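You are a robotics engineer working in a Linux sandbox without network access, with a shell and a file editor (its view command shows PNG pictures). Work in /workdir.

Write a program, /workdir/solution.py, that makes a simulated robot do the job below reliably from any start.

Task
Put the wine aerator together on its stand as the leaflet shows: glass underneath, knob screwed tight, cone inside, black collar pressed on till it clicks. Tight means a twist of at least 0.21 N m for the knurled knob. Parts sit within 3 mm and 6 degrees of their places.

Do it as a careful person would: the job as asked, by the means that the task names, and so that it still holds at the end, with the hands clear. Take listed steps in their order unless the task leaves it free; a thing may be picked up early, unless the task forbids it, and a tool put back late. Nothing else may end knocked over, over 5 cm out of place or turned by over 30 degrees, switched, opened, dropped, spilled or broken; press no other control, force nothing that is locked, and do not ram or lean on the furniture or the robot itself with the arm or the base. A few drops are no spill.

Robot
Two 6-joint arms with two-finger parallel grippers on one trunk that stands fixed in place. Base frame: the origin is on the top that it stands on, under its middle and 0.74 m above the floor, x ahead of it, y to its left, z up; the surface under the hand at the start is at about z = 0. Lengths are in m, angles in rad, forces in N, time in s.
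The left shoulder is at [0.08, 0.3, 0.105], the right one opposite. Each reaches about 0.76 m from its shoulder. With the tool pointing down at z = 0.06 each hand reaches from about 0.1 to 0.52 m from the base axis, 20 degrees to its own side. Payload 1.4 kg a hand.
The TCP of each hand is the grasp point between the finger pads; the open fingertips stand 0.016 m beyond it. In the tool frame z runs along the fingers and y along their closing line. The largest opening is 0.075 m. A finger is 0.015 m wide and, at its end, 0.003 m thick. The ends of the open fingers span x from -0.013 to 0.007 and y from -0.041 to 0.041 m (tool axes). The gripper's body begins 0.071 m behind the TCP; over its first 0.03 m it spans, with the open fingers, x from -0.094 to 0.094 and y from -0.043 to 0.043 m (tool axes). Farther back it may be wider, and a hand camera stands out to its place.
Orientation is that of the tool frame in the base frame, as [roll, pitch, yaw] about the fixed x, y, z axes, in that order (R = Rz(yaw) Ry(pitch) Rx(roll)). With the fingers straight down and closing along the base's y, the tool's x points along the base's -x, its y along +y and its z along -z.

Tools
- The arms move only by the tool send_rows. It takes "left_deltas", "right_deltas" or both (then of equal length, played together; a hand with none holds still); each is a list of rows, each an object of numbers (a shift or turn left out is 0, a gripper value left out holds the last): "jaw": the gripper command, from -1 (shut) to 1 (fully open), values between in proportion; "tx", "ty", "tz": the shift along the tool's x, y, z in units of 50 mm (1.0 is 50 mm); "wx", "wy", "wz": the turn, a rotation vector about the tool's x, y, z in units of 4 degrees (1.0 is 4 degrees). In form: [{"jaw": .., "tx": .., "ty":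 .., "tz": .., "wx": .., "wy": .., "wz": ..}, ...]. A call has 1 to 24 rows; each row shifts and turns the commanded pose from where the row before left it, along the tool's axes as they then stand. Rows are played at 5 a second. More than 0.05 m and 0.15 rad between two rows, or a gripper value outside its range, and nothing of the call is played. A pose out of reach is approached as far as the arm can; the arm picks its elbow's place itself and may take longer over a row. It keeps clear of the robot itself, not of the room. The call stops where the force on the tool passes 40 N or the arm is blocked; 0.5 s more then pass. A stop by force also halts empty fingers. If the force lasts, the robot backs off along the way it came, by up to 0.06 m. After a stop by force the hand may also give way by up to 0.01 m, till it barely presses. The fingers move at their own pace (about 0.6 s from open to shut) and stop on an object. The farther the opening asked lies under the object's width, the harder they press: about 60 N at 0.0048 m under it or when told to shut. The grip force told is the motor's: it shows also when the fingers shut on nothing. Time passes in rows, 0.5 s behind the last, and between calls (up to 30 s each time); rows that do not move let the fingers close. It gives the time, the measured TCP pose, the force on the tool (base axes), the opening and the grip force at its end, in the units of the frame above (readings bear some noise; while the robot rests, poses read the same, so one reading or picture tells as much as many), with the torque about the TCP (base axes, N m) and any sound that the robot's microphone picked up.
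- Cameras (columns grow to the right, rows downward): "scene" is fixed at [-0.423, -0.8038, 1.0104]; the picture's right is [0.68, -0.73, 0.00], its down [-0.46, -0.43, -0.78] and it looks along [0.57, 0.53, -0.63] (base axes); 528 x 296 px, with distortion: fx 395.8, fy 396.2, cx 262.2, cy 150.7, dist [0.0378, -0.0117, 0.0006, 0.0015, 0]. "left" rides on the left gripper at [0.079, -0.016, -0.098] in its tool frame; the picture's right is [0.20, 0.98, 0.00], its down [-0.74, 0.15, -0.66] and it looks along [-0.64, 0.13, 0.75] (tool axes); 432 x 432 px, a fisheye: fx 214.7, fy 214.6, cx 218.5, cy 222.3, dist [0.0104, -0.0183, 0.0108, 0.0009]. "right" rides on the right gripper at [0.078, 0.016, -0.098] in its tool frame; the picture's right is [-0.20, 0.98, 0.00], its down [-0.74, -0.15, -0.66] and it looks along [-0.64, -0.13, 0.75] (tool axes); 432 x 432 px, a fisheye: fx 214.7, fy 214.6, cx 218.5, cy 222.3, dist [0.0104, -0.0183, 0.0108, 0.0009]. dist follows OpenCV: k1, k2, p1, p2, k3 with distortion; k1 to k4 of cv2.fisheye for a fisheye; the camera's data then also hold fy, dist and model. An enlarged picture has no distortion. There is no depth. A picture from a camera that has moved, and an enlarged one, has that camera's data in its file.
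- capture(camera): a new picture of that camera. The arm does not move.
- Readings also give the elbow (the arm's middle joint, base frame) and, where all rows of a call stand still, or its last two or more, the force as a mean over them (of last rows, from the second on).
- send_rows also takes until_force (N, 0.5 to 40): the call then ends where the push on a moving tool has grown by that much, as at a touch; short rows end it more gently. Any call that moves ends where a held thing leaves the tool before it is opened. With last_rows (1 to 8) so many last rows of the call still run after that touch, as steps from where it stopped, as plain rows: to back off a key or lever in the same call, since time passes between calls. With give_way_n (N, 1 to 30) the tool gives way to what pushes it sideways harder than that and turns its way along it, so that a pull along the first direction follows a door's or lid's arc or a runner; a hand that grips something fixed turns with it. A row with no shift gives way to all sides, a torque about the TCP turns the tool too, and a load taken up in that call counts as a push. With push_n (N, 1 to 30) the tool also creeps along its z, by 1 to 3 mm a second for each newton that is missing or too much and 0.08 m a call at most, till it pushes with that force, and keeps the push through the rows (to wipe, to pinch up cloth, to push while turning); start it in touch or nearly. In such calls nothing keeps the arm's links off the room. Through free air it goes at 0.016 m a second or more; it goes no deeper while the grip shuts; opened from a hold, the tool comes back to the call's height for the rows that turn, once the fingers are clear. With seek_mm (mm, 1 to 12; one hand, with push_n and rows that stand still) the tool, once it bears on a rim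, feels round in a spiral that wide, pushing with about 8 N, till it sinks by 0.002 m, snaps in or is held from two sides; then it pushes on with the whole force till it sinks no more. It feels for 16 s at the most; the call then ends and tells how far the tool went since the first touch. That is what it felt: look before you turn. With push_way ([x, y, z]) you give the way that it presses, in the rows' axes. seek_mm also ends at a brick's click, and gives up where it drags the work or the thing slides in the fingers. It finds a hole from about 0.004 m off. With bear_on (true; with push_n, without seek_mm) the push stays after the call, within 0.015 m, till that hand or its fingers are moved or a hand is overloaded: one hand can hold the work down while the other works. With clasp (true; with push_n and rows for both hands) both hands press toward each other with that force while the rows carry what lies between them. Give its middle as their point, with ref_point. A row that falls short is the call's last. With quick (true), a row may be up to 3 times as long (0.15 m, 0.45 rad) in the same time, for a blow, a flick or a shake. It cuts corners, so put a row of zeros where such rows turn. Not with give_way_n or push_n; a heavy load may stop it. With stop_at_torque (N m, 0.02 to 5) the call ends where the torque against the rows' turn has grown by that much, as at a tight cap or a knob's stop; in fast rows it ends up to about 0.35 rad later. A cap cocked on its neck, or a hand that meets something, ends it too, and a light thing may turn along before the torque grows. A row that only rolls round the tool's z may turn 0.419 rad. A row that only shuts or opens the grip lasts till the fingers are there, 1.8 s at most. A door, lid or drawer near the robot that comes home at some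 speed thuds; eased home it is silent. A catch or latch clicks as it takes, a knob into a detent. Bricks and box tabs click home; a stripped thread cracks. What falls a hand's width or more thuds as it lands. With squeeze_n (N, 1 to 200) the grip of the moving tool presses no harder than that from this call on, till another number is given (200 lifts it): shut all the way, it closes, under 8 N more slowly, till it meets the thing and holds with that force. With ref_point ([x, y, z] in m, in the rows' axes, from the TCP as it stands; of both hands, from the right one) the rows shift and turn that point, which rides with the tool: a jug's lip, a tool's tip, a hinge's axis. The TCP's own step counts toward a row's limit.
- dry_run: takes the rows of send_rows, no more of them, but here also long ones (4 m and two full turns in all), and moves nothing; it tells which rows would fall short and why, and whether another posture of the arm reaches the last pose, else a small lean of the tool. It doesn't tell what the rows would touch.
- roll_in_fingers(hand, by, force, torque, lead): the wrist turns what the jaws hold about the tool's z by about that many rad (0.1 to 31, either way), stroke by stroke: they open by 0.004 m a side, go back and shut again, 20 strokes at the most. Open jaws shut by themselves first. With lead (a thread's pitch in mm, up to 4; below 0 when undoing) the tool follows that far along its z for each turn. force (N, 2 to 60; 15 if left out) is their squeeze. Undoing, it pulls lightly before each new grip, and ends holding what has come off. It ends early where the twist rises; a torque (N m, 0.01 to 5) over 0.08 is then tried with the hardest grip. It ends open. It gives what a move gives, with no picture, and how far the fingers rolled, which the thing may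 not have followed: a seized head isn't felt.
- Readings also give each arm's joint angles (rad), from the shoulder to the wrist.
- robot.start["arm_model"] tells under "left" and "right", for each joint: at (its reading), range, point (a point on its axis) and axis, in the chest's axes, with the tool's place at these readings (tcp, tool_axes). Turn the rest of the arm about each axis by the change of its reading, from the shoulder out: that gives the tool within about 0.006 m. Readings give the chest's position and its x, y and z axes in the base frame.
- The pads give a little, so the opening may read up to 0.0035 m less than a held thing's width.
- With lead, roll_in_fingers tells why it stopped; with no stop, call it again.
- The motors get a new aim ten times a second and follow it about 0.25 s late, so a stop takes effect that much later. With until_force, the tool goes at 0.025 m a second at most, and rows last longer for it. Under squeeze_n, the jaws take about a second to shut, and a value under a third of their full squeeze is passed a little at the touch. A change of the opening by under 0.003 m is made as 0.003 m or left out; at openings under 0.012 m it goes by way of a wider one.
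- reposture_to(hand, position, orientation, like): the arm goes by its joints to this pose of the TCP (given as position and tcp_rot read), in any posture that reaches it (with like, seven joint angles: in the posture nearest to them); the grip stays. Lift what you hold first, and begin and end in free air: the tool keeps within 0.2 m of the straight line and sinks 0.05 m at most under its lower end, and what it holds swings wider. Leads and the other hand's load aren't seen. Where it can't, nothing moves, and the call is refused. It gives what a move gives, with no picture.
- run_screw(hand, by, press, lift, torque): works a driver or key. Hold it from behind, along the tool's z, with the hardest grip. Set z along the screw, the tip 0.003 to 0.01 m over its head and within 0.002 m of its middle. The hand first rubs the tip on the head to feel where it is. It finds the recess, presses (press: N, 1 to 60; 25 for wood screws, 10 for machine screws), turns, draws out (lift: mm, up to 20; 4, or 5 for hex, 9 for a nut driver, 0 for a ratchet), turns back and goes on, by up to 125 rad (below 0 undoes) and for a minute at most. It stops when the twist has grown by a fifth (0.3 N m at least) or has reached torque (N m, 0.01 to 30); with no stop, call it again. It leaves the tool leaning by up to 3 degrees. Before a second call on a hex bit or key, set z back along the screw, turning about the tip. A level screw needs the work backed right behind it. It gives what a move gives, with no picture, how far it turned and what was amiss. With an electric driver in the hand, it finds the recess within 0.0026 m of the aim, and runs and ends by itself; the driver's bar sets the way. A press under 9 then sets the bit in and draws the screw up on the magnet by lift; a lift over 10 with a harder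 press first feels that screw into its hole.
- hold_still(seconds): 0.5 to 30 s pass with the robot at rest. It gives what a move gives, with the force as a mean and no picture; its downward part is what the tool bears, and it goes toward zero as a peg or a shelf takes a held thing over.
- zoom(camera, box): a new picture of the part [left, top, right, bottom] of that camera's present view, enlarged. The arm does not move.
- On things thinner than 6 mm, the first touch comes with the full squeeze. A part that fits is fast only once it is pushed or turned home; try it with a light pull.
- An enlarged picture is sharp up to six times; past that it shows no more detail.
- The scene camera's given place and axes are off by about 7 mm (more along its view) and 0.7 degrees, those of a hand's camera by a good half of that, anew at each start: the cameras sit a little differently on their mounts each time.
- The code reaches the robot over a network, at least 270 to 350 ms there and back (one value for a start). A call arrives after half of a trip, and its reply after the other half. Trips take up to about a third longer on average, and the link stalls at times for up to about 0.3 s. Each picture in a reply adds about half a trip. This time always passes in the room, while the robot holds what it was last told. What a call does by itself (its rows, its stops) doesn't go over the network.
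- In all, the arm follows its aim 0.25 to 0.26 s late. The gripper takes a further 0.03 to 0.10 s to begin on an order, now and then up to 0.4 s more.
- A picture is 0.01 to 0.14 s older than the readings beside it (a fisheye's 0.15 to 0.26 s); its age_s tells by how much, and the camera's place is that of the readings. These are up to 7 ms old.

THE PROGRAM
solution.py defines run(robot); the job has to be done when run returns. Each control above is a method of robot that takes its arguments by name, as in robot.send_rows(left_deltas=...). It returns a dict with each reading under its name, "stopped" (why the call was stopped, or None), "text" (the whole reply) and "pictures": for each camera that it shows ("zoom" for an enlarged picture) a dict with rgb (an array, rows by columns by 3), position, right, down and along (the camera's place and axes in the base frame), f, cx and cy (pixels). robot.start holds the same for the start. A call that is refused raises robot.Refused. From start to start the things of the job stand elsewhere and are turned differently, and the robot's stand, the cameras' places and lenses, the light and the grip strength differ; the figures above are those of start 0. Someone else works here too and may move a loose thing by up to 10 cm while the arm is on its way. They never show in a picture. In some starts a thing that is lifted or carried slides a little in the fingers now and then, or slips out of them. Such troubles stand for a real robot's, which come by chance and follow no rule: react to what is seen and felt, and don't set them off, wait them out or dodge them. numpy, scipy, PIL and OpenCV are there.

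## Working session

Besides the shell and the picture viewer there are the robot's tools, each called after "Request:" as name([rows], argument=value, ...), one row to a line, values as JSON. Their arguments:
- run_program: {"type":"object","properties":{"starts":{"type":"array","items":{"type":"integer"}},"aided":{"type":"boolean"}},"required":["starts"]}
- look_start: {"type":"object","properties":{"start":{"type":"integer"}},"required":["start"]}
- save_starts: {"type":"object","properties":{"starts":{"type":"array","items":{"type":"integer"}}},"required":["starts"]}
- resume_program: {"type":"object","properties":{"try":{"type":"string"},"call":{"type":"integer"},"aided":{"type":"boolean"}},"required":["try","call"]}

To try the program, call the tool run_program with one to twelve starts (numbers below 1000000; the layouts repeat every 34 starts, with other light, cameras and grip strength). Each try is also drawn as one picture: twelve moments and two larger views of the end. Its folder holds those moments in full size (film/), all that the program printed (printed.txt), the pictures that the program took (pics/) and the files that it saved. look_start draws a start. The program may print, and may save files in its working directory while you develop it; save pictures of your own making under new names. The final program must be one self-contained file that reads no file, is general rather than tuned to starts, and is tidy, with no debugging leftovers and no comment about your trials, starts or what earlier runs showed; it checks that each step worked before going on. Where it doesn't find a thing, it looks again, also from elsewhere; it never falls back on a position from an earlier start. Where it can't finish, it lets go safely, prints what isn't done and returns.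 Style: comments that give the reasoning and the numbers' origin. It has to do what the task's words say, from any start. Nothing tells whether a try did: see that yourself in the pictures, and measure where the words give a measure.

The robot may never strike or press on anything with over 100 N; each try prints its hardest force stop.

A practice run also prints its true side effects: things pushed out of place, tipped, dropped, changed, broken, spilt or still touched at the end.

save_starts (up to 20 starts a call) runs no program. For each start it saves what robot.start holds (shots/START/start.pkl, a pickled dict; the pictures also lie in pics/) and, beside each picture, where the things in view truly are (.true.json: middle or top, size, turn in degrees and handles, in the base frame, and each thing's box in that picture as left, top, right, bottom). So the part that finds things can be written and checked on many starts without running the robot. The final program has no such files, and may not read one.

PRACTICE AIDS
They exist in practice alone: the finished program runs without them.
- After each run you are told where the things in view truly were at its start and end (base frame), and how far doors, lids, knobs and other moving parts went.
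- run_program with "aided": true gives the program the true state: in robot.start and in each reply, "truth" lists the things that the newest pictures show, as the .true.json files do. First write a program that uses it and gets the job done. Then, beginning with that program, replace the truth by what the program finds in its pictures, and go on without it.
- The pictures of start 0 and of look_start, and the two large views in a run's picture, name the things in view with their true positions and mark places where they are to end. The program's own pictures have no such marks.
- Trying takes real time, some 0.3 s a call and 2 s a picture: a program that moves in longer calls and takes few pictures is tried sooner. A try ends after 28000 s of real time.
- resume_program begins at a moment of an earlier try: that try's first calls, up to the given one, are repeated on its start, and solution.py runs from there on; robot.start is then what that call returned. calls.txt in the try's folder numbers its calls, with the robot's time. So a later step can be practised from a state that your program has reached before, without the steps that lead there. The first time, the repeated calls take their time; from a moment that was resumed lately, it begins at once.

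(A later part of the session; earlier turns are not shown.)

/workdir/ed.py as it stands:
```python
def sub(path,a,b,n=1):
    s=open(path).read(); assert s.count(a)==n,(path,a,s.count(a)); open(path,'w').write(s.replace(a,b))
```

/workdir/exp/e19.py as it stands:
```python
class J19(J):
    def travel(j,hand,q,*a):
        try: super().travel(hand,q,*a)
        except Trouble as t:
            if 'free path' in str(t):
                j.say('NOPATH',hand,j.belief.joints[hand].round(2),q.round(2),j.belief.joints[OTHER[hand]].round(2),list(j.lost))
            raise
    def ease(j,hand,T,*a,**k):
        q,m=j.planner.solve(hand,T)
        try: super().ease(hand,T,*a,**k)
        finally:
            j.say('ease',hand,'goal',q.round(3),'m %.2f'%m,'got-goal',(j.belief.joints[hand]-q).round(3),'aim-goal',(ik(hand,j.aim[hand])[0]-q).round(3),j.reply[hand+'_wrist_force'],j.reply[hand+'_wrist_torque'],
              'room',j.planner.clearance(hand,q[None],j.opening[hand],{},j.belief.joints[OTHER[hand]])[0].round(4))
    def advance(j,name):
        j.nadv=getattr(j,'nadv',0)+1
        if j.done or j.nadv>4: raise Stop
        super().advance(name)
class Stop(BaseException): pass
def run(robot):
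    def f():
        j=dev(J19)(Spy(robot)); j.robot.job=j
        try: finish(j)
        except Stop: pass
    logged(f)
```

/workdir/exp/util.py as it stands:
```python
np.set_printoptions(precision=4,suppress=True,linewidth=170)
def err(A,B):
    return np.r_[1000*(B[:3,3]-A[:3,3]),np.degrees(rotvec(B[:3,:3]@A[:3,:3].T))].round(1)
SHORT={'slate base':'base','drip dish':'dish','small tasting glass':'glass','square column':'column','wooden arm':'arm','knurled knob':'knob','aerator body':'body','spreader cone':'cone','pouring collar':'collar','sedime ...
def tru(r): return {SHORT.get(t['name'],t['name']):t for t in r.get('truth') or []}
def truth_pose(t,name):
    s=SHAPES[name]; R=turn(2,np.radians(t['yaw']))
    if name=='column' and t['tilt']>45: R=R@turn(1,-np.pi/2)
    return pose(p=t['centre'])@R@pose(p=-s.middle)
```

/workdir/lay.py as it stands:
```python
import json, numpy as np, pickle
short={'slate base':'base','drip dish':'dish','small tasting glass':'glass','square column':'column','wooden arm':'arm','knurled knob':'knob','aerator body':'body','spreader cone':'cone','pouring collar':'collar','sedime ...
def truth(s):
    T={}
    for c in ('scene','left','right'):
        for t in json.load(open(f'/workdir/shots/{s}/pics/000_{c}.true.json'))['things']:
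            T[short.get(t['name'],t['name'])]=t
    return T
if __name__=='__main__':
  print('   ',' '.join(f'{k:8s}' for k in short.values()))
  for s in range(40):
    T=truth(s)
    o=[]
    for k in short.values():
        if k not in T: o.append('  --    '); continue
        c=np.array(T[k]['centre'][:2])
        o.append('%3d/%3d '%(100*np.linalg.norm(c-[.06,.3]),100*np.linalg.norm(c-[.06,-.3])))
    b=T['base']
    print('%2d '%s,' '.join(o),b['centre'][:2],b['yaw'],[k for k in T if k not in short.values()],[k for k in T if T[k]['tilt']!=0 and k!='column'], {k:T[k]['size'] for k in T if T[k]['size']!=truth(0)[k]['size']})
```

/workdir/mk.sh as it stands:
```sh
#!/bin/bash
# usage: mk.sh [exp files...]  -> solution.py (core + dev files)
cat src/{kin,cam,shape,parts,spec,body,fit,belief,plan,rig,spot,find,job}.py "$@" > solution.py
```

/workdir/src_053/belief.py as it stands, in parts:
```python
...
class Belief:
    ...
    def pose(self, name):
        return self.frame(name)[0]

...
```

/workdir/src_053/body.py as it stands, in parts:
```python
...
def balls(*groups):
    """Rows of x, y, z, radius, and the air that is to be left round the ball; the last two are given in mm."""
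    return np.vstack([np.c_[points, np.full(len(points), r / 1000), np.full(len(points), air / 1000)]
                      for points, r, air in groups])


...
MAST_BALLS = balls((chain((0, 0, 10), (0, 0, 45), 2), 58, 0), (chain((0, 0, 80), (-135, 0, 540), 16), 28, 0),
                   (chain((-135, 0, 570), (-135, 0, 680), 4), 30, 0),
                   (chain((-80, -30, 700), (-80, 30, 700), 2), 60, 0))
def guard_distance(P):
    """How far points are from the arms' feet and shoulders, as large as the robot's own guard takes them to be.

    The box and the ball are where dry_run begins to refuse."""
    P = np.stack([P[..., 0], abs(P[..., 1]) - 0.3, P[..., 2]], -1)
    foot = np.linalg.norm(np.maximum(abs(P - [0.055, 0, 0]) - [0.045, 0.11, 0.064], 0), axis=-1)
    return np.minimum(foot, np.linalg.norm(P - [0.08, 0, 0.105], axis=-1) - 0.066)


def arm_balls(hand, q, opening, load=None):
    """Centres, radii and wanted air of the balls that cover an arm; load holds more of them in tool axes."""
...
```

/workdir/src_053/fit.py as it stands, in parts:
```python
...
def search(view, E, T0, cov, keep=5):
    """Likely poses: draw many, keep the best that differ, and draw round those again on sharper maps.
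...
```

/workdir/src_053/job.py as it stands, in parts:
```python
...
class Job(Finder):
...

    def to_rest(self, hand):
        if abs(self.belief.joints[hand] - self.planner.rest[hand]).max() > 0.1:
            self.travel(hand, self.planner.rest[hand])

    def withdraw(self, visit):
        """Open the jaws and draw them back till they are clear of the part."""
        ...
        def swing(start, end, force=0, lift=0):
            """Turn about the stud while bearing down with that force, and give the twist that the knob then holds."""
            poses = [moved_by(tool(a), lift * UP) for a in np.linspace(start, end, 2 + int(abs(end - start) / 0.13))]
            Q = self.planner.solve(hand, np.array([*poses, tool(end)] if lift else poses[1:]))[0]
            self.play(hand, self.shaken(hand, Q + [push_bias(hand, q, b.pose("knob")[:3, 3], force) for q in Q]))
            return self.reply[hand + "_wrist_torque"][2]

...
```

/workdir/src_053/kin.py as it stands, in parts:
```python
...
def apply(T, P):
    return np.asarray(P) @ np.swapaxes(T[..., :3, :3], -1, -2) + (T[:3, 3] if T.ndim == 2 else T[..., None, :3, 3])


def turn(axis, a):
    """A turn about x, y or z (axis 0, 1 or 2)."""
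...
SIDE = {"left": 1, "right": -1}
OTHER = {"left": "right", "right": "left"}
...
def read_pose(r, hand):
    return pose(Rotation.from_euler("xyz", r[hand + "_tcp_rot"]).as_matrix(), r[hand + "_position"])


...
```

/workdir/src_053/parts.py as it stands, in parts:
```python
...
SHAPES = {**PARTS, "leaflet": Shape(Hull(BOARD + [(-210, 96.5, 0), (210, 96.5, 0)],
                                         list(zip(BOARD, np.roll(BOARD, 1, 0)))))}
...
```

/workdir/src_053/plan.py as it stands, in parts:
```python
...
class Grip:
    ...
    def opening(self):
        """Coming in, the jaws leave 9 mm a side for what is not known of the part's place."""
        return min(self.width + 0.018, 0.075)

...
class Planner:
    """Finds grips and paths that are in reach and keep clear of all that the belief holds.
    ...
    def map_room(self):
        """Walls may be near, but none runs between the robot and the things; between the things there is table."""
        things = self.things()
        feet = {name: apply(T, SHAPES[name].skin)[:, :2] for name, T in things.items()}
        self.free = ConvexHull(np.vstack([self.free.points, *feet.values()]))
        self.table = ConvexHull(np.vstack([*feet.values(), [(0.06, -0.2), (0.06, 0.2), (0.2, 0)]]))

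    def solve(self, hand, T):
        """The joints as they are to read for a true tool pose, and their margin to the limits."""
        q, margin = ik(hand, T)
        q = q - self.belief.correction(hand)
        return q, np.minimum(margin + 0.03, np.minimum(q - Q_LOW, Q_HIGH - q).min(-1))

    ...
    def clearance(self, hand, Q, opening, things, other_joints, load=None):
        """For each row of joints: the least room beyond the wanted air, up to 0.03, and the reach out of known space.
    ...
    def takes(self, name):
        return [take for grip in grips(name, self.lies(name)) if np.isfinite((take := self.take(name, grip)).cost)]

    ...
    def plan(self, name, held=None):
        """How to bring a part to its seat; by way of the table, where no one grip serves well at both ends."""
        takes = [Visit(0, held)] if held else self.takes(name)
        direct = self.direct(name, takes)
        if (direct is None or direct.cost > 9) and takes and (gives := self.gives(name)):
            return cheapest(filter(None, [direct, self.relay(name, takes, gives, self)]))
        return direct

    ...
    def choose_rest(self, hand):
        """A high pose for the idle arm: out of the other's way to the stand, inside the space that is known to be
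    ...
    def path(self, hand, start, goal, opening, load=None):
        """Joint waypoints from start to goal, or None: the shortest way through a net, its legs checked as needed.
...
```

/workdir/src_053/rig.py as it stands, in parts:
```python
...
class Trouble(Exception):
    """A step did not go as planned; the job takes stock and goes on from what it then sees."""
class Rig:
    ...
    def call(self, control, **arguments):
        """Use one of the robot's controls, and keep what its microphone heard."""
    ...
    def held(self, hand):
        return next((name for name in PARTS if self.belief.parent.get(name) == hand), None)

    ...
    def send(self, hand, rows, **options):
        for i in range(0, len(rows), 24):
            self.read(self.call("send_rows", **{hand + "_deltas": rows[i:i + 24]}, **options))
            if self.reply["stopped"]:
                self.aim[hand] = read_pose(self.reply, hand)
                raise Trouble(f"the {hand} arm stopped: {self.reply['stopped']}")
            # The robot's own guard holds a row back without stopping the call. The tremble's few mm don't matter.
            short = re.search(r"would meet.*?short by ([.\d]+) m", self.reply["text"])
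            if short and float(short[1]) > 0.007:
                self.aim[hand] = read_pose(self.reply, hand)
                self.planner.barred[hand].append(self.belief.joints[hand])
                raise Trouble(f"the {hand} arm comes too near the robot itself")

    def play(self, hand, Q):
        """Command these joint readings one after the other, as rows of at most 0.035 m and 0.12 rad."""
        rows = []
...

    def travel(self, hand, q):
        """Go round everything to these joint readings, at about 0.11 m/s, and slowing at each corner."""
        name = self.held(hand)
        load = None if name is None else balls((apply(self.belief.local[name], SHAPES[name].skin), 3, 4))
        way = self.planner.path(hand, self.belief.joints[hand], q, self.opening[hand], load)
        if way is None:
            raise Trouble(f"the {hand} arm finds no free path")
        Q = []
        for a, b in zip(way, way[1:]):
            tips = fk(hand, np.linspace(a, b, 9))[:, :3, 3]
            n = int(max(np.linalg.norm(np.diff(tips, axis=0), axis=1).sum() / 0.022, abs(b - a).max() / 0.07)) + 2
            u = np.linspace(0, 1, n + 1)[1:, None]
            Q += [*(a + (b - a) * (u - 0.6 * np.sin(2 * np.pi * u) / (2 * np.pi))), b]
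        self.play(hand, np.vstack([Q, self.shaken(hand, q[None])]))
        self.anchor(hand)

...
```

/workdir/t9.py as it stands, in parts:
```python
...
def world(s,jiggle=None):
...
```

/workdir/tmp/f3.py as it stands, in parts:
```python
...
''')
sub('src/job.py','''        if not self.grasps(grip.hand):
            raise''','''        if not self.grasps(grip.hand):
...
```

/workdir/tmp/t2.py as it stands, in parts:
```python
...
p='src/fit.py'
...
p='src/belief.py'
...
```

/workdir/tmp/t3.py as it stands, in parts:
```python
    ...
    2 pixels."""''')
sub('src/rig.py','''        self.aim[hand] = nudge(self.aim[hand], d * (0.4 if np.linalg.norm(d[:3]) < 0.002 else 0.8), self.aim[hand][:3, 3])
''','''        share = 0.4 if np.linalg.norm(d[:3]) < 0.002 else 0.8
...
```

```bash
cd /workdir && cat t9.py; grep -n "def links" -A22 src/kin.py; grep -n "guard_distance" src/*.py
```

```text
from dev import *
import lay,time,sys
def world(s,jiggle=None):
    T=lay.truth(s)
    for k in (s+34,s-34):
        if 0<=k<40: T={**lay.truth(k),**T}
    r=pickle.load(open(f'shots/{s}/start.pkl','rb'))
    b=Belief()
    for h in SIDE: b.joints[h]=read_joints(r,h)
    for n,t in T.items(): b.put(n,None,truth_pose(t,n),spread(0,0))
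    if s==13: b.put('sieve',None,shift(.40,-.35),spread(0,0))
    if s==25: b.put('body',None,shift(.35,-.32),spread(0,0))
    return b
def lean(g): return np.degrees(np.arctan2(np.cross(g.tool[:3,1],g.tool[:3,2])[2],-g.tool[2,2]))*-1
def simulate(s,verbose=False):
    b=world(s); op={'left':.075,'right':.075}; p=Planner(b); o=[]; t0=time.time(); p.map_room()
    def go(h,q,name=None,tag=''):
        load=None if name is None else balls((apply(b.local[name],SHAPES[name].skin),3,4))
        if p.path(h,b.joints[h],q,op[h],load) is None: o.append('NOPATH'+tag)
        b.joints[h]=q
    for h in SIDE: p.choose_rest(h)
    o.append('rest '+' '.join('%d(%d)'%(np.degrees(p.rest[h][0]).round(),np.degrees(np.arccos(unit(apply(inv(fk(h,p.rest[h])@MOUNT[h]),b.pose('base')[:3,3]+.15*UP))[2]))) for h in SIDE))
    def room(h):
        if abs(b.joints[OTHER[h]]-p.rest[OTHER[h]]).max()>.1: go(OTHER[h],p.rest[OTHER[h]],tag='rest')
    def do(name,plan):
            st=STEPS[name]
            take,spot,give=plan.take,plan.spot,plan.give; g=take.grip; h=g.hand; room(h); op[h]=g.opening
            T=b.pose(name)@take.spin@g.tool; go(h,p.solve(h,moved_by(T,take.way))[0],tag='take')
            b.joints[h]=p.solve(h,moved_by(T,.03*UP))[0]; op[h]=g.width; b.put(name,h,inv(g.tool),spread(0,0))
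            G=(b.pose(st.on)@seat_of(name) if spot is None else spot); T=G@give.spin@g.tool
            q0=p.solve(h,moved_by(T,UP*(st.depth/1000+HOVER if spot is None else .03)))[0]; q1=p.above(h,moved_by(T,UP*(st.depth/1000+HOVER if spot is None else .03)),g.width); up=fk(h,q1)[2,3]-fk(h,q0)[2,3]; o.append('up%.0f'%(1000*up)) if up<.025 else 0; go(h,q1,name,'give')
            b.put(name,None,G,spread(0,0)); b.joints[h]=p.solve(h,moved_by(T,give.way))[0]; op[h]=g.parting
            o.append('%s%s%+d%s %.1f'%('' if spot is None else '^' if name=='column' and G[2,2]>.5 else '~',h[0],round(lean(g)),'' if name!='arm' else 'bmr'[int(round(g.width*1000))!=34 and 1+(g.width>.04)],plan.cost))
    for name in list(STEPS)[3:]:
        plan=p.rescue(name)
        if plan: o.append('RESCUE '+name); do(name,plan)
    for name,st in STEPS.items():
        for k in range(3):
            plan=p.plan(name)
            if plan is None: o.append('FAIL '+name); break
            do(name,plan)
            if plan.spot is None: break
        b.put(name,st.on,seat_of(name),spread(0,0))
        if name=='knob':
            v=p.strokes()
            if v is None: o.append('NOSTROKE')
            else:
                h=v.grip.hand; room(h); o.append('(%s%+d %d %.1f)'%(h[0],lean(v.grip),2*np.degrees(v.half),v.cost)); op[h]=v.grip.opening
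                go(h,p.solve(h,moved_by(b.pose(name)@v.spin@v.grip.tool,v.way))[0],tag='knob')
    for h in SIDE: room(h)
    print('%2d'%s,' | '.join(o),'%.0fs'%(time.time()-t0),flush=True)
if __name__=='__main__':
  for s in [int(a) for a in sys.argv[1:]] or range(34): simulate(s)
148:def links(hand, q):
149-    """The poses of the upper arm, the forearm, the wrist's two links and the tool."""
150-    q = np.asarray(q, float)
151-    s = SIDE[hand]
152-    a = shift(0.06, 0.3 * s, 0.105) @ turn(2, -s * q[..., 0]) @ shift(0.02) @ turn(1, q[..., 1])
153-    b = a @ shift(z=UPPER) @ turn(1, q[..., 2])
154-    c = b @ shift(-FORE_UP, 0, FORE) @ turn(1, q[..., 3])
155-    d = c @ shift(z=WRIST) @ turn(0, -s * q[..., 4])
156-    e = d @ turn(2, -s * q[..., 5]) @ pose(p=TCP_OFF)
157-    return a, b, c, d, e
158-
159-
160-def fk(hand, q):
161-    return links(hand, q)[-1]
162-
163-
164-def ik(hand, T):
165-    """The joints for a tool pose, elbow up, and their least margin to the limits; it is negative out of reach.
166-
167-    The elbow counts as at its limit 0.35 rad short of straight, where the arm can hardly steer along itself."""
168-    s = SIDE[hand]
169-    R = T[..., :3, :3]
170-    w = T[..., :3, 3] - R @ TCP_OFF - [0.06, 0.3 * s, 0.105]
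src/body.py:64:def guard_distance(P):
src/plan.py:177:        gap[:, own:] = np.minimum(gap[:, own:], guard_distance(P[:, own:]) + 0.012 * (1 - self.caution))
```

```bash
cd /workdir && export OMP_NUM_THREADS=1 OPENBLAS_NUM_THREADS=1; cat dev.py | head -20; (timeout 560 python t9.py 1 5 9 10 12 13 18 19 26 29 32 > tmp/t9_before.txt 2>&1 &) ; sleep 5; python - <<'E'
from ed import sub
sub('src/body.py','''    The box and the ball are where dry_run begins to refuse."""''','''    The box and the ball are where dry_run begins to refuse; the ball takes in the shoulder's 20 mm swing."""''')
sub('src/body.py','''np.linalg.norm(P - [0.08, 0, 0.105], axis=-1) - 0.066)''','''np.linalg.norm(P - [0.06, 0, 0.105], axis=-1) - 0.086)''')
sub('src/rig.py','''            if self.reply["stopped"]:
                self.aim[hand] = read_pose(self.reply, hand)
                raise Trouble(f"the {hand} arm stopped: {self.reply['stopped']}")
            # The robot's own guard holds a row back without stopping the call. The tremble's few mm don't matter.
            short = re.search(r"would meet.*?short by ([.\\d]+) m", self.reply["text"])
            if short and float(short[1]) > 0.007:
                self.aim[hand] = read_pose(self.reply, hand)
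                self.planner.barred[hand].append(self.belief.joints[hand])
                raise Trouble(f"the {hand} arm comes too near the robot itself")
''','''            # The robot's own guard holds a row back without stopping the call. The tremble's few mm don't matter.
            short = re.search(r"would meet.*?short by ([.\\d]+) m", self.reply["text"])
            why = self.reply["stopped"] or (short and float(short[1]) > 0.007 and "too near the robot itself")
            if why:
                self.aim[hand] = read_pose(self.reply, hand)
                if "left the tool" not in why:
                    self.planner.barred[hand].append(self.belief.joints[hand])
                raise Trouble(f"the {hand} arm stopped: {why}")
''')
sub('src/rig.py','''    def travel(self, hand, q):
        """Go round everything to these joint readings, at about 0.11 m/s, and slowing at each corner."""
        name = self.held(hand)
        load = None if name is None else balls((apply(self.belief.local[name], SHAPES[name].skin), 3, 4))
        way = self.planner.path(hand, self.belief.joints[hand], q, self.opening[hand], load)
        if way is None:
            raise Trouble(f"the {hand} arm finds no free path")
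''','''    def way_to(self, hand, q):
        name = self.held(hand)
        load = None if name is None else balls((apply(self.belief.local[name], SHAPES[name].skin), 3, 4))
        return self.planner.path(hand, self.belief.joints[hand], q, self.opening[hand], load)

    def rests(self, hand):
        return abs(self.belief.joints[hand] - self.planner.rest[hand]).max() < 0.1

    def to_rest(self, hand):
        if not self.rests(hand):
            self.travel(hand, self.planner.rest[hand])

    def travel(self, hand, q):
        """Go round everything to these joint readings, at about 0.11 m/s, and slowing at each corner.

        Where the other arm bars the way, it is first sent to its rest."""
        way, other = self.way_to(hand, q), OTHER[hand]
        if way is None and not self.rests(other) and self.way_to(other, self.planner.rest[other]) is not None:
            self.to_rest(other)
            way = self.way_to(hand, q)
        if way is None:
            raise Trouble(f"the {hand} arm finds no free path")
''')
sub('src/job.py','''    def to_rest(self, hand):
        if abs(self.belief.joints[hand] - self.planner.rest[hand]).max() > 0.1:
            self.travel(hand, self.planner.rest[hand])

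''','')
E
timeout 550 python t9.py 1 5 9 10 12 13 18 19 26 29 32 > tmp/t9_after.txt 2>&1; sleep 10; diff <(sed 's/ [0-9]*s$//' tmp/t9_before.txt) <(sed 's/ [0-9]*s$//' tmp/t9_after.txt); wc -l tmp/t9_*.txt
```

```text
import sys,pickle,os
from sheet import sheet
def load(*names):
    for n in names: exec(compile(open(f'/workdir/{n}.py').read(),f'/workdir/{n}.py','exec'),globals())
load('src/kin','src/cam','exp/util')
def rect(v,T,xr,yr,ppm=5,grid=10,gamma=0.7):
    """picture of the plane z=0 of frame T, x right, y up, in mm"""
    xs=np.arange(xr[0],xr[1],1/ppm); ys=np.arange(yr[1],yr[0],-1/ppm)
    X,Y=np.meshgrid(xs,ys); u=v.project(apply(T,np.stack([X,Y,0*X],-1).reshape(-1,3)/1000)).reshape(X.shape+(2,)).astype(np.float32)
    im=cv2.remap(v.rgb,u[...,0],u[...,1],cv2.INTER_CUBIC); im=(255*(im/255)**gamma).astype(np.uint8); o=im.copy()
    for x in range(int(np.ceil(xr[0]/grid))*grid,int(xr[1]),grid):
        c=int(round((x-xr[0])*ppm)); o[:,c]=(0,255,255); cv2.putText(im,str(x),(c+2,12),0,0.4,(0,0,255),1); cv2.putText(o,str(x),(c+2,12),0,0.4,(0,0,255),1)
    for y in range(int(np.ceil(yr[0]/grid+1e-6))*grid,int(yr[1]),grid):
        c=int(round((yr[1]-y)*ppm)); o[c]=(0,255,255); cv2.putText(im,str(y),(0,c-2),0,0.4,(0,0,255),1); cv2.putText(o,str(y),(0,c-2),0,0.4,(0,0,255),1)
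    return cv2.addWeighted(im,0.7,o,0.3,0)
load('src/shape','src/parts','src/spec','src/body','src/fit','src/belief','src/plan','src/rig','src/spot','src/find','src/job')
def truth_pose(t,name):
    s=SHAPES[name]; R=turn(2,np.radians(t['yaw']))
    if name=='column' and t['tilt']>45: R=R@turn(1,-np.pi/2)
    return pose(p=t['centre'])@R@pose(p=-s.middle)
3,6c3,6
<  9 rest 15(30) -30(63) | r+10 1.1 | l+43 2.0 | ~l+88 10.2 | r+53 6.7 | ~r+20b 7.3 | r+28r 5.3 | r+28 1.0 | (r+27 100 3.2) | ~r-5 6.8 | l+60 1.3 | r+36 1.8 | r+36 1.4 | r+36 1.6
< 10 rest 90(51) 15(34) | l-18 5.2 | r+28 0.7 | ~l+88 9.7 | r+60 5.8 | l+28b 0.7 | l+28 0.5 | (r+36 100 2.3) | r+36 0.9 | ~r+10 5.6 | up20 | r+36 0.6 | r+36 0.6 | r+43 1.6
< 12 rest 90(60) 30(32) | l-18 3.5 | l+28 0.7 | up20 | l-55 7.6 | l+28b 2.0 | l+28 1.6 | (r+53 100 2.7) | l+36 2.0 | l+36 0.5 | l+36 1.6 | up20 | l-42 7.3
< 13 rest 90(47) 15(42) | l+10 2.4 | r+28 0.7 | l+76 6.3 | l+28b 1.2 | r+36 0.5 | (l+36 100 2.4) | l+36 0.5 | l+43 0.7 | r+36 1.3 | r+43 1.3
---
>  9 rest 15(30) -30(63) | r+10 1.1 | l+48 2.1 | ~l+88 10.2 | r+53 6.7 | ~r+20b 7.3 | r+28r 5.3 | r+28 1.0 | (r+27 100 3.2) | FAIL body | r+36 1.8 | r+36 1.4 | r+36 1.6
> 10 rest 90(51) 15(34) | l-18 5.2 | r+28 0.7 | ~l+88 9.7 | r+60 5.8 | l+28b 0.7 | l+28 0.5 | (r+36 100 2.3) | r+36 0.9 | ~r-5 6.0 | up20 | r+36 0.6 | r+36 0.6 | r+43 1.6
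> 12 rest 90(60) 30(32) | l-18 3.5 | l+28 0.7 | up20 | l-55 7.6 | l+28b 2.0 | l+28 1.7 | (r+53 100 2.7) | l+36 2.0 | l+36 0.5 | l+36 1.6 | up20 | l-42 7.3
> 13 rest 90(47) 15(42) | ~r+48 5.5 | r+10 1.2 | r+28 0.7 | l+76 6.3 | l+28b 1.2 | r+36 0.5 | (l+36 100 2.4) | l+36 0.5 | l+43 0.7 | r+36 1.3 | r+43 1.3
10,11c10,11
< 29 rest -15(67) 15(34) | l+10 1.9 | l+28 1.5 | ~l-85 11.1 | r+88 6.1 | l+43r 6.1 | r+43 0.7 | (r+36 100 2.4) | r+48 0.9 | l+36 2.1 | r+48 1.6 | up10 | r+48 0.9
< 32 rest -15(59) 90(36) | l+10 1.4 | r+28 0.7 | l+76 6.8 | up0 | l+28m 4.0 | l+28 0.5 | (r+36 100 2.3) | l+36 0.6 | l+36 0.4 | l+43 0.9 | l+43 0.7
---
> 29 rest -15(67) 15(34) | l+10 2.2 | l+28 1.5 | ~l-85 11.1 | r+88 6.1 | l+43r 6.1 | r+43 0.7 | (r+36 100 2.4) | r+48 0.9 | l+36 2.1 | r+48 1.6 | up10 | r+48 0.9
> 32 rest -15(59) 90(36) | l+10 1.5 | r+28 0.7 | l+76 6.8 | up0 | l+28m 4.0 | l+28 0.5 | (r+36 100 2.3) | l+36 0.6 | l+36 0.4 | l+43 0.9 | l+43 0.7
  11 tmp/t9_after.txt
  11 tmp/t9_before.txt
  22 total
```

```bash
cd /workdir && export OMP_NUM_THREADS=1 OPENBLAS_NUM_THREADS=1; python - <<'E'
from ed import sub
sub('src/body.py','''def guard_distance(P):
    """How far points are from the arms' feet and shoulders, as large as the robot's own guard takes them to be.

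    The box and the ball are where dry_run begins to refuse; the ball takes in the shoulder's 20 mm swing."""
    P = np.stack([P[..., 0], abs(P[..., 1]) - 0.3, P[..., 2]], -1)
    foot = np.linalg.norm(np.maximum(abs(P - [0.055, 0, 0]) - [0.045, 0.11, 0.064], 0), axis=-1)
    return np.minimum(foot, np.linalg.norm(P - [0.06, 0, 0.105], axis=-1) - 0.086)
''','''def guard_distance(P, yaw):
    """How far points are from the arms' feet and shoulders, as large as the robot's own guard takes them to be.

    The box and the ball are where dry_run begins to refuse. A shoulder swings round with the arm's first joint."""
    P = np.stack([P[..., 0], abs(P[..., 1]) - 0.3, P[..., 2]], -1)
    foot = np.linalg.norm(np.maximum(abs(P - [0.055, 0, 0]) - [0.045, 0.11, 0.064], 0), axis=-1)
    shoulder = [0.06, 0, 0.105] + 0.02 * turn(2, -yaw)[..., None, :3, 0]
    return np.minimum(foot, np.linalg.norm(P - shoulder, axis=-1) - 0.066)
''')
sub('src/plan.py','guard_distance(P[:, own:])','guard_distance(P[:, own:], Q[:, 0])')
E
(timeout 550 python t9.py 1 5 9 10 12 13 > tmp/t9_a1.txt 2>&1 &); timeout 550 python t9.py 18 19 26 29 32 > tmp/t9_a2.txt 2>&1; sleep 25; cat tmp/t9_a1.txt tmp/t9_a2.txt > tmp/t9_after.txt; diff <(sed 's/ [0-9]*s$//' tmp/t9_before.txt) <(sed 's/ [0-9]*s$//' tmp/t9_after.txt); wc -l tmp/t9_*.txt
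```

```text
3,8c3,7
<  9 rest 15(30) -30(63) | r+10 1.1 | l+43 2.0 | ~l+88 10.2 | r+53 6.7 | ~r+20b 7.3 | r+28r 5.3 | r+28 1.0 | (r+27 100 3.2) | ~r-5 6.8 | l+60 1.3 | r+36 1.8 | r+36 1.4 | r+36 1.6
< 10 rest 90(51) 15(34) | l-18 5.2 | r+28 0.7 | ~l+88 9.7 | r+60 5.8 | l+28b 0.7 | l+28 0.5 | (r+36 100 2.3) | r+36 0.9 | ~r+10 5.6 | up20 | r+36 0.6 | r+36 0.6 | r+43 1.6
< 12 rest 90(60) 30(32) | l-18 3.5 | l+28 0.7 | up20 | l-55 7.6 | l+28b 2.0 | l+28 1.6 | (r+53 100 2.7) | l+36 2.0 | l+36 0.5 | l+36 1.6 | up20 | l-42 7.3
< 13 rest 90(47) 15(42) | l+10 2.4 | r+28 0.7 | l+76 6.3 | l+28b 1.2 | r+36 0.5 | (l+36 100 2.4) | l+36 0.5 | l+43 0.7 | r+36 1.3 | r+43 1.3
< 18 rest 15(35) -60(49) | r+10 2.2 | r+36 0.7 | r+53 4.3 | up10 | r+28r 6.6 | r+36 0.6 | (r+43 100 2.5) | r+36 0.5 | up20 | r+36 0.5 | ~l+43 4.5 | r+36 0.6 | r+43 1.0
< 19 rest 15(34) -45(68) | r+10 2.0 | r+28 1.5 | l+88 4.3 | ~r+10b 5.2 | l+43b 1.7 | r+36 1.4 | (l+53 100 2.7) | up10 | l+60 2.2 | r+36 2.1 | r+36 2.2 | r+36 2.6
---
>  9 rest 15(30) -30(63) | r+10 1.1 | l+43 1.9 | ~l+88 10.2 | r+53 6.7 | ~r+20b 7.3 | r+28r 5.3 | r+28 1.0 | (r+27 100 3.2) | ~r-5 6.8 | l+60 1.3 | r+36 1.8 | r+36 1.4 | r+36 1.6
> 10 rest 90(51) 15(34) | l-18 5.2 | r+28 0.7 | ~l+88 9.7 | r+60 5.8 | l+28b 0.7 | l+28 0.5 | (r+36 100 2.3) | r+36 0.9 | ~r-5 5.9 | up20 | r+36 0.6 | r+36 0.6 | r+43 1.6
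> 12 rest 90(60) 30(32) | l-18 3.5 | l+28 0.7 | up20 | l-55 7.6 | l+28b 2.0 | l+28 1.7 | (r+53 100 2.7) | l+36 2.0 | l+36 0.5 | l+36 1.6 | up20 | l-42 7.3
> 18 rest 15(35) -60(49) | r+10 2.1 | r+36 0.7 | r+53 4.3 | up10 | r+28r 6.6 | r+36 0.6 | (r+43 100 2.5) | r+36 0.5 | up20 | r+36 0.5 | ~l+43 4.5 | r+36 0.6 | r+43 1.0
> 19 rest 15(34) -45(68) | r+10 2.0 | r+28 1.5 | l+88 4.3 | ~r+10b 5.2 | l+43b 1.7 | r+36 1.4 | (l+53 100 2.7) | up10 | l+60 2.0 | r+36 2.1 | r+36 2.2 | r+36 2.6
10,11c9,10
< 29 rest -15(67) 15(34) | l+10 1.9 | l+28 1.5 | ~l-85 11.1 | r+88 6.1 | l+43r 6.1 | r+43 0.7 | (r+36 100 2.4) | r+48 0.9 | l+36 2.1 | r+48 1.6 | up10 | r+48 0.9
< 32 rest -15(59) 90(36) | l+10 1.4 | r+28 0.7 | l+76 6.8 | up0 | l+28m 4.0 | l+28 0.5 | (r+36 100 2.3) | l+36 0.6 | l+36 0.4 | l+43 0.9 | l+43 0.7
---
> 29 rest -15(67) 15(34) | l+10 2.0 | l+28 1.5 | ~l-85 11.1 | r+88 6.1 | l+43r 6.1 | r+43 0.7 | (r+36 100 2.4) | r+48 0.9 | l+36 2.1 | r+48 1.6 | up10 | r+48 0.9
> 32 rest -15(59) 90(36) | l+10 1.5 | r+28 0.7 | l+76 6.8 | up0 | l+28m 4.0 | l+28 0.5 | (r+36 100 2.3) | l+36 0.6 | l+36 0.4 | l+43 0.9 | l+43 0.7
   5 tmp/t9_a1.txt
   5 tmp/t9_a2.txt
  10 tmp/t9_after.txt
  11 tmp/t9_before.txt
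  31 total
```

```bash
cd /workdir && export OMP_NUM_THREADS=1 OPENBLAS_NUM_THREADS=1; sleep 20; tail -1 tmp/t9_a1.txt; python - <<'E'
from t9 import *
b=world(13); p=Planner(b)
for q in ([1.868,-0.412,2.501,0.801,0.075,0.304],[1.857,-0.41,2.508,0.808,0.114,0.452]):
    print(p.clearance('left',np.array([q]),0.075,{},b.joints['right']))
p.map_room()
for h in SIDE: p.choose_rest(h)
for v in sorted(p.takes('dish'),key=lambda v:v.cost)[:6]:
    q=p.solve(v.grip.hand,b.pose('dish')@v.spin@v.grip.tool)[0]
    print(v.grip.key,round(v.cost,2),q.round(2),p.clearance(v.grip.hand,q[None],0.075,{},p.rest[OTHER[v.grip.hand]])[0])
E
```

```text
13 rest 90(47) 15(42) | ~r+48 5.5 | r+10 1.2 | r+28 0.7 | l+76 6.3 | l+28b 1.2 | r+36 0.5 | (l+36 100 2.4) | l+36 0.5 | l+43 0.7 | r+36 1.3 | r+43 1.3 13s
(array([-0.0139]), array([0.024]))
(array([0.0007]), array([0.0238]))
('right', 0, np.float64(0.0), 48) 1.12 [ 1.5   0.35  2.01  0.06 -0.47 -0.48] [0.0006]
```

```bash
cd /workdir && ./mk.sh exp/util.py exp/harness.py exp/e17.py exp/e19.py && sed -i 's/j.nadv>4/j.nadv>6/' solution.py && python -m py_compile solution.py
```

```text
(no output)
```

Request:
run_program(starts=[178,183,149,115], aided=true)

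```text
start 178: the program ran to its end; ended at 197 s after 136 calls; force stops 0; side effects: none; picture: runs/060_start178/film.png
truly, at the start (base frame, m): slate base middle [0.275, 0.017, 0.03], turned -70.0 degrees; drip dish middle [0.432, 0.452, 0.009], turned 110.0 degrees; small tasting glass middle [0.443, 0.008, 0.037], turned -134.0 degrees; square column middle [0.257, 0.333, 0.01], turned 98.0 degrees; wooden arm middle [0.435, 0.271, 0.008], turned 109.0 degrees; aerator body middle [0.515, -0.095, 0.043], turned 114.0 degrees; spreader cone middle [0.173, -0.236, 0.023], turned 130.0 degrees; sediment sieve middle [0.427, -0.236, 0.012], turned 26.0 degrees; knurled knob middle [0.467, 0.163, 0.011], turned 73.0 degrees; pouring collar middle [0.418, -0.13, 0.022], turned 119.0 degrees; wine aerator leaflet middle [0.621, 0.397, 0.133], turned -93.0 degrees
truly, at the end (base frame, m): slate base middle [0.275, 0.017, 0.03], turned -70.0 degrees; drip dish middle [0.289, -0.021, 0.029], turned 32.0 degrees; small tasting glass middle [0.443, 0.008, 0.037], turned -134.0 degrees; square column middle [0.257, 0.333, 0.01], turned 98.0 degrees; wooden arm middle [0.435, 0.271, 0.008], turned 109.0 degrees; aerator body middle [0.515, -0.095, 0.043], turned 114.0 degrees; spreader cone middle [0.173, -0.236, 0.023], turned 130.0 degrees; sediment sieve middle [0.427, -0.236, 0.012], turned 26.0 degrees; knurled knob middle [0.467, 0.163, 0.011], turned 73.0 degrees; pouring collar middle [0.418, -0.13, 0.022], turned 119.0 degrees
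133  194s cpu  44 seated? dish [ 0.1  0.2 -0.1] [-0.1 -0.2  0. ]
136  194s cpu  44 DONE 1 ['glass 158.6mm 0deg', 'column 283.5mm 90deg', 'arm 335.3mm 0deg', 'knob 284.8mm 0deg', 'body 265.1mm 0de

start 183: the program ran to its end; ended at 378 s after 252 calls; force stops 0; side effects: none; picture: runs/060_start183/film.png
truly, at the start (base frame, m): slate base middle [0.331, 0.032, 0.03], turned -40.0 degrees; drip dish middle [0.029, 0.157, 0.009], turned 104.0 degrees; small tasting glass middle [0.46, -0.213, 0.037], turned -37.0 degrees; square column middle [0.231, 0.246, 0.01], turned 91.0 degrees; wooden arm middle [0.352, 0.31, 0.008], turned 60.0 degrees; aerator body middle [0.365, -0.165, 0.043], turned 52.0 degrees; spreader cone middle [0.253, -0.286, 0.023], turned -70.0 degrees; sediment sieve middle [0.214, -0.133, 0.012], turned 96.0 degrees; knurled knob middle [0.152, 0.039, 0.011], turned -129.0 degrees; pouring collar middle [0.442, -0.34, 0.022], turned 36.0 degrees; wine aerator leaflet middle [0.555, 0.239, 0.133], turned -89.0 degrees
truly, at the end (base frame, m): slate base middle [0.331, 0.032, 0.03], turned -40.0 degrees; drip dish middle [0.362, 0.006, 0.029], turned 132.0 degrees; small tasting glass middle [0.46, -0.213, 0.037], turned -37.0 degrees; square column middle [0.231, 0.246, 0.01], turned 91.0 degrees; wooden arm middle [0.352, 0.31, 0.008], turned 60.0 degrees; aerator body middle [0.365, -0.165, 0.043], turned 52.0 degrees; spreader cone middle [0.253, -0.286, 0.023], turned -70.0 degrees; sediment sieve middle [0.214, -0.133, 0.012], turned 96.0 degrees; knurled knob middle [0.152, 0.039, 0.011], turned -129.0 degrees; pouring collar middle [0.442, -0.34, 0.022], turned 36.0 degrees; wine aerator leaflet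 middle [0.555, 0.239, 0.133], turned -89.0 degrees
Trouble: the right arm finds no free path.
Trouble: the right arm stopped: too near the robot itself.
Trouble: the left arm stopped: stopped in row 11 (left hand): the held thing left the tool; the commanded pose is now the measured
Trouble: the dish is not where it was.
249  375s cpu  66 seated? dish [ 0.6  0.5 -0.2] [ 0.1 -0.1 -0. ]
252  375s cpu  66 DONE 1 ['glass 241.2mm 0deg', 'column 211.9mm 90deg', 'arm 316.3mm 0deg', 'knob 219.1mm 0deg', 'body 207.0mm 0de

start 149: the program ran to its end; ended at 250 s after 195 calls; force stops 0; side effects: none; picture: runs/060_start149/film.png
truly, at the start (base frame, m): slate base middle [0.331, 0.032, 0.03], turned -40.0 degrees; drip dish middle [0.029, 0.157, 0.009], turned 104.0 degrees; small tasting glass middle [0.46, -0.213, 0.037], turned -37.0 degrees; square column middle [0.231, 0.246, 0.01], turned 91.0 degrees; wooden arm middle [0.352, 0.31, 0.008], turned 60.0 degrees; aerator body middle [0.365, -0.165, 0.043], turned 52.0 degrees; spreader cone middle [0.253, -0.286, 0.023], turned -70.0 degrees; sediment sieve middle [0.214, -0.133, 0.012], turned 96.0 degrees; knurled knob middle [0.152, 0.039, 0.011], turned -129.0 degrees; pouring collar middle [0.442, -0.34, 0.022], turned 36.0 degrees; wine aerator leaflet middle [0.555, 0.239, 0.133], turned -89.0 degrees
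truly, at the end (base frame, m): slate base middle [0.331, 0.032, 0.03], turned -40.0 degrees; drip dish middle [0.362, 0.007, 0.029], turned 90.0 degrees; small tasting glass middle [0.46, -0.213, 0.037], turned -37.0 degrees; square column middle [0.231, 0.246, 0.01], turned 91.0 degrees; wooden arm middle [0.352, 0.31, 0.008], turned 60.0 degrees; aerator body middle [0.365, -0.165, 0.043], turned 52.0 degrees; spreader cone middle [0.253, -0.286, 0.023], turned -70.0 degrees; knurled knob middle [0.152, 0.039, 0.011], turned -129.0 degrees; pouring collar middle [0.442, -0.34, 0.022], turned 36.0 degrees; wine aerator leaflet middle [0.555, 0.239, 0.133], turned -89.0 degrees
Trouble: the right arm finds no free path.
Trouble: the right arm stopped: too near the robot itself.
192  247s cpu  53 seated? dish [0.1 0.4 0.2] [ 0.1 -0.1  0. ]
195  247s cpu  53 DONE 1 ['glass 242.1mm 0deg', 'column 211.9mm 90deg', 'arm 316.3mm 0deg', 'knob 219.1mm 0deg', 'body 207.0mm 0de

start 115: the program ran to its end; ended at 210 s after 156 calls; force stops 0; side effects: none; picture: runs/060_start115/film.png
truly, at the start (base frame, m): slate base middle [0.331, 0.032, 0.03], turned -40.0 degrees; drip dish middle [0.029, 0.157, 0.009], turned 104.0 degrees; small tasting glass middle [0.46, -0.213, 0.037], turned -37.0 degrees; square column middle [0.231, 0.246, 0.01], turned 91.0 degrees; wooden arm middle [0.352, 0.31, 0.008], turned 60.0 degrees; aerator body middle [0.365, -0.165, 0.043], turned 52.0 degrees; spreader cone middle [0.253, -0.286, 0.023], turned -70.0 degrees; sediment sieve middle [0.214, -0.133, 0.012], turned 96.0 degrees; knurled knob middle [0.152, 0.039, 0.011], turned -129.0 degrees; pouring collar middle [0.442, -0.34, 0.022], turned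 36.0 degrees; wine aerator leaflet middle [0.555, 0.239, 0.133], turned -89.0 degrees
truly, at the end (base frame, m): slate base middle [0.331, 0.032, 0.03], turned -40.0 degrees; drip dish middle [0.362, 0.005, 0.029], turned -45.0 degrees; small tasting glass middle [0.46, -0.213, 0.037], turned -37.0 degrees; square column middle [0.231, 0.246, 0.01], turned 91.0 degrees; wooden arm middle [0.352, 0.31, 0.008], turned 60.0 degrees; aerator body middle [0.365, -0.165, 0.043], turned 52.0 degrees; spreader cone middle [0.253, -0.286, 0.023], turned -70.0 degrees; sediment sieve middle [0.214, -0.133, 0.012], turned 96.0 degrees; knurled knob middle [0.152, 0.039, 0.011], turned -129.0 degrees; pouring collar middle [0.442, -0.34, 0.022], turned 36.0 degrees; wine aerator leaflet middle [0.555, 0.239, 0.133], turned -89.0 degrees
153  207s cpu  40 seated? dish [ 0.4 -0.2 -1.5] [-0.3  0.5  0. ]
156  207s cpu  40 DONE 1 ['glass 240.3mm 0deg', 'column 211.9mm 90deg', 'arm 316.3mm 0deg', 'knob 219.1mm 0deg', 'body 207.0mm 0de
```

```bash
cd /workdir && for s in 183 149 115; do echo == $s; grep -e NOPATH -e ' plan ' -e TEXT -e Trouble -e MOVED -e ' ease ' runs/060_start$s/log.txt | cut -c1-330 | head -14; done
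```

```text
== 183
158  123s cpu  47 plan dish 1.5 right False
162  170s cpu  50 NOPATH right [ 1.31 -0.15  1.25  1.45  0.   -0.  ] [1.68 0.59 1.24 1.   0.22 0.53] [ 1.58 -0.14  0.85  1.3  -0.39  1.5 ] []
Trouble: the right arm finds no free path.
162  170s cpu  51 plan dish 1.8 right False
167  186s cpu  51 ease right goal [ 1.425  0.26   1.964  0.26  -0.59  -0.708] m 0.95 got-goal [ 0.     0.003 -0.     0.001  0.001 -0.001] aim-goal [ 0.     0.001 -0.     0.001  0.    -0.   ] [-0.4, -2.0, -1.4] [0.05, -0.02, 0.01] room [0.0121]
   TEXT 169 right hand out of reach, approached as far as the arm can: row 3 (row 3: the arm would meet the robot's body; short by 0.013 m and 0.035 rad)
169  188s cpu  51 ease right goal [ 1.488  0.374  1.934  0.141 -0.554 -0.647] m 0.98 got-goal [-0.05  -0.099  0.026  0.073 -0.035 -0.053] aim-goal [-0.05  -0.099  0.026  0.073 -0.035 -0.053] [0.8, -2.1, 0.9] [0.02, 0.0, 0.04] room [-0.0045]
171  195s cpu  51 ease right goal [ 1.314  0.098  1.952  0.476 -0.662 -0.829] m 0.87 got-goal [ 0.01   0.011  0.006 -0.007  0.008  0.014] aim-goal [ 0.008  0.009  0.005 -0.006  0.006  0.011] [-0.5, -0.6, -0.5] [0.0, 0.0, 0.0] room [0.03]
Trouble: the right arm stopped: too near the robot itself.
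171  195s cpu  52 plan dish 2.1 left False
179  228s cpu  52 ease left goal [ 1.866 -0.48   2.378  1.021  0.138  0.632] m 0.48 got-goal [-0.     0.005  0.002 -0.001 -0.     0.   ] aim-goal [-0.     0.002  0.001 -0.    -0.     0.   ] [2.5, -0.8, -0.7] [0.03, 0.01, -0.01] room [0.003]
181  233s cpu  52 ease left goal [ 1.846 -0.413  2.51   0.821  0.135  0.611] m 0.54 got-goal [ 0.004 -0.004  0.002 -0.     0.003  0.005] aim-goal [ 0.002 -0.002  0.001 -0.     0.001  0.002] [-0.6, 1.3, 0.1] [-0.02, 0.04, 0.0] room [-0.0024]
184  241s cpu  53 ease left goal [ 1.851 -0.45   2.406  0.959  0.139  0.615] m 0.55 got-goal [ 0.002  0.007  0.004 -0.002  0.002  0.002] aim-goal [ 0.002  0.005  0.004 -0.002  0.002  0.001] [-0.7, -0.3, -0.8] [0.06, -0.05, -0.03] room [0.0099]
   TEXT 186 stopped in row 11 (left hand): the held thing left the tool; the commanded pose is now the measured one
== 149
147   97s cpu  42 plan dish 1.5 right False
150  145s cpu  46 NOPATH right [ 1.05  0.1   1.3   1.45 -0.35  0.  ] [1.67 0.6  1.23 1.   0.21 0.49] [ 1.58 -0.15  0.85  1.3  -0.39  1.5 ] []
Trouble: the right arm finds no free path.
150  145s cpu  46 plan dish 1.6 right False
155  159s cpu  47 ease right goal [ 1.493  0.243  1.941  0.288 -0.419 -0.562] m 1.11 got-goal [ 0.    -0.003  0.001 -0.001  0.003 -0.002] aim-goal [ 0.    -0.001  0.    -0.     0.001 -0.001] [0.1, -0.5, -0.8] [0.01, 0.0, 0.03] room [0.0122]
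   TEXT 157 right hand out of reach, approached as far as the arm can: row 3 (row 3: the arm would meet the robot's body; short by 0.006 m and 0.017 rad)
157  162s cpu  47 ease right goal [ 1.537  0.366  1.907  0.181 -0.393 -0.522] m 1.14 got-goal [-0.029 -0.082  0.028  0.072 -0.017 -0.031] aim-goal [-0.023 -0.066  0.023  0.057 -0.013 -0.025] [0.1, -3.5, -0.3] [-0.03, 0.03, -0.01] room [-0.0035]
   TEXT 159 right hand out of reach, approached as far as the arm can: row 1 (row 1: the arm would meet the robot's body; short by 0.011 m and 0.017 rad)
159  163s cpu  47 ease right goal [ 1.538  0.367  1.907  0.181 -0.394 -0.521] m 1.14 got-goal [-0.03  -0.082  0.026  0.073 -0.016 -0.032] aim-goal [-0.03  -0.082  0.026  0.073 -0.016 -0.032] [-0.4, -2.8, 0.3] [-0.04, 0.01, 0.04] room [-0.0034]
161  170s cpu  47 ease right goal [ 1.414  0.08   1.944  0.483 -0.464 -0.637] m 1.05 got-goal [ 0.003  0.012 -0.001 -0.014  0.003  0.006] aim-goal [ 0.003  0.01  -0.001 -0.011  0.003  0.005] [-1.3, -2.8, -1.8] [0.07, -0.01, -0.06] room [0.0222]
Trouble: the right arm stopped: too near the robot itself.
161  170s cpu  48 plan dish 2.0 right False
166  188s cpu  48 ease right goal [1.714 0.507 1.452 0.786 0.35  0.674] m 0.75 got-goal [ 0.     0.     0.002 -0.007 -0.001  0.002] aim-goal [ 0.     0.     0.001 -0.003 -0.     0.001] [-0.2, -1.6, -1.2] [-0.01, 0.01, 0.0] room [-0.0022]
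168  193s cpu  48 ease right goal [1.71  0.538 1.519 0.685 0.349 0.67 ] m 0.85 got-goal [-0.001  0.001 -0.004  0.001  0.     0.001] aim-goal [-0.     0.001 -0.002  0.     0.     0.   ] [-0.2, -0.1, 0.6] [-0.02, 0.05, -0.01] room [-0.0049]
== 115
113   66s cpu  28 plan dish 3.9 left False
122  130s cpu  30 ease left goal [ 2.167  0.024  2.169  1.158  0.165 -0.431] m 0.36 got-goal [-0.002 -0.001 -0.     0.002  0.002  0.002] aim-goal [-0.001 -0.001 -0.     0.001  0.001  0.001] [-0.4, 0.1, 0.8] [0.02, -0.06, 0.0] room [0.0068]
124  134s cpu  31 ease left goal [ 2.167  0.071  2.247  1.03   0.166 -0.432] m 0.48 got-goal [ 0.     0.001  0.002 -0.002 -0.001  0.001] aim-goal [ 0.     0.     0.001 -0.001 -0.     0.   ] [0.2, -0.8, 0.2] [-0.01, -0.01, -0.02] room [-0.0001]
127  142s cpu  31 ease left goal [ 2.168  0.014  2.175  1.16   0.164 -0.431] m 0.36 got-goal [ 0.003  0.001  0.003 -0.009 -0.002  0.003] aim-goal [ 0.003  0.001  0.002 -0.008 -0.002  0.002] [0.0, -1.0, 0.1] [0.05, -0.03, -0.03] room [0.0048]
134  173s cpu  36 ease left goal [ 0.561  0.427  1.609  0.958 -0.292  1.771] m 0.29 got-goal [ 0.002  0.004 -0.008  0.001  0.005  0.002] aim-goal [ 0.001  0.002 -0.003  0.001  0.002  0.001] [0.4, 0.4, -1.0] [-0.01, -0.09, 0.02] room [0.03]
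138  179s cpu  37 ease left goal [ 0.578  0.431  1.661  0.894 -0.286  1.788] m 0.27 got-goal [-0.003 -0.003  0.004  0.     0.001  0.004] aim-goal [-0.001 -0.001  0.002  0.     0.001  0.001] [0.4, -0.4, -0.8] [0.01, 0.01, 0.0] room [0.03]
142  185s cpu  38 ease left goal [ 0.58   0.431  1.668  0.89  -0.288  1.786] m 0.27 got-goal [-0.001  0.006 -0.002 -0.     0.002  0.003] aim-goal [-0.001  0.005 -0.002 -0.     0.001  0.002] [2.5, -0.8, -0.4] [0.04, -0.04, 0.02] room [0.03]
146  192s cpu  39 ease left goal [ 0.579  0.443  1.691  0.853 -0.29   1.786] m 0.27 got-goal [ 0.    -0.006  0.001 -0.     0.002  0.   ] aim-goal [-0. -0.  0. -0. -0. -0.] [0.5, 0.5, -1.0] [0.04, 0.0, 0.03] room [0.0251]
148  196s cpu  39 ease left goal [ 0.58   0.444  1.69   0.854 -0.286  1.787] m 0.27 got-goal [ 0.003 -0.004  0.002 -0.001  0.001  0.001] aim-goal [-0. -0.  0. -0. -0. -0.] [-0.8, 1.2, -0.8] [-0.02, -0.04, 0.01] room [0.0247]
150  201s cpu  40 ease left goal [ 0.583  0.44   1.692  0.853 -0.284  1.788] m 0.27 got-goal [ 0.001 -0.002  0.001 -0.002  0.003  0.003] aim-goal [-0. -0.  0. -0. -0. -0.] [0.9, -0.4, 0.7] [0.03, 0.04, 0.0] room [0.0256]
152  207s cpu  40 ease left goal [ 0.523  0.372  1.496  1.126 -0.286  1.728] m 0.33 got-goal [ 0.003 -0.005 -0.003 -0.004 -0.009  0.001] aim-goal [ 0.002 -0.004 -0.002 -0.003 -0.007  0.001] [2.0, -1.1, 0.0] [-0.01, 0.05, 0.02] room [0.03]
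```

```bash
cd /workdir && export OMP_NUM_THREADS=1 OPENBLAS_NUM_THREADS=1; python - <<'E'
from t9 import *
for q in ([1.438,0.275,1.96,0.214,-0.589,-0.70],[1.508,0.284,1.935,0.253,-0.41,-0.553],[1.425,0.26,1.964,0.26,-0.59,-0.708],[1.493,0.243,1.941,0.288,-0.419,-0.562],[1.71,0.538,1.519,0.685,0.349,0.67],[1.714,0.507,1.452,0.786,0.35,0.674]):
    P,r,a=arm_balls('right',np.array(q),0.075)
    D=np.linalg.norm(P[:,None]-MAST_BALLS[:,:3],axis=-1)-MAST_BALLS[:,3]-r[:,None]
    i,j=np.unravel_index(D.argmin(),D.shape)
    g=guard_distance(P[None],np.array([q[0]]))[0]-r
    print(i,j,P[i].round(3),round(D.min(),4),'air',a[i],'| foot balls',D[:,:2].min().round(4),D[:,:2].min(1).argmin(),'| guard',g[11:].min().round(3),g[11:].argmin()+11)
E
```

```text
25 1 [0.039 0.081 0.091] 0.034 air 0.003 | foot balls 0.034 25 | guard 0.005 34
72 1 [0.103 0.022 0.069] 0.0297 air 0.008 | foot balls 0.0297 72 | guard 0.011 34
25 1 [0.044 0.073 0.093] 0.0302 air 0.003 | foot balls 0.0302 25 | guard 0.015 34
25 1 [0.026 0.078 0.1  ] 0.0314 air 0.003 | foot balls 0.0314 25 | guard 0.018 34
8 9 [0.015 0.024 0.309] 0.0185 air 0.015 | foot balls 0.0239 72 | guard 0.001 30
8 9 [0.014 0.018 0.33 ] 0.0226 air 0.015 | foot balls 0.0378 72 | guard 0.008 19
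```

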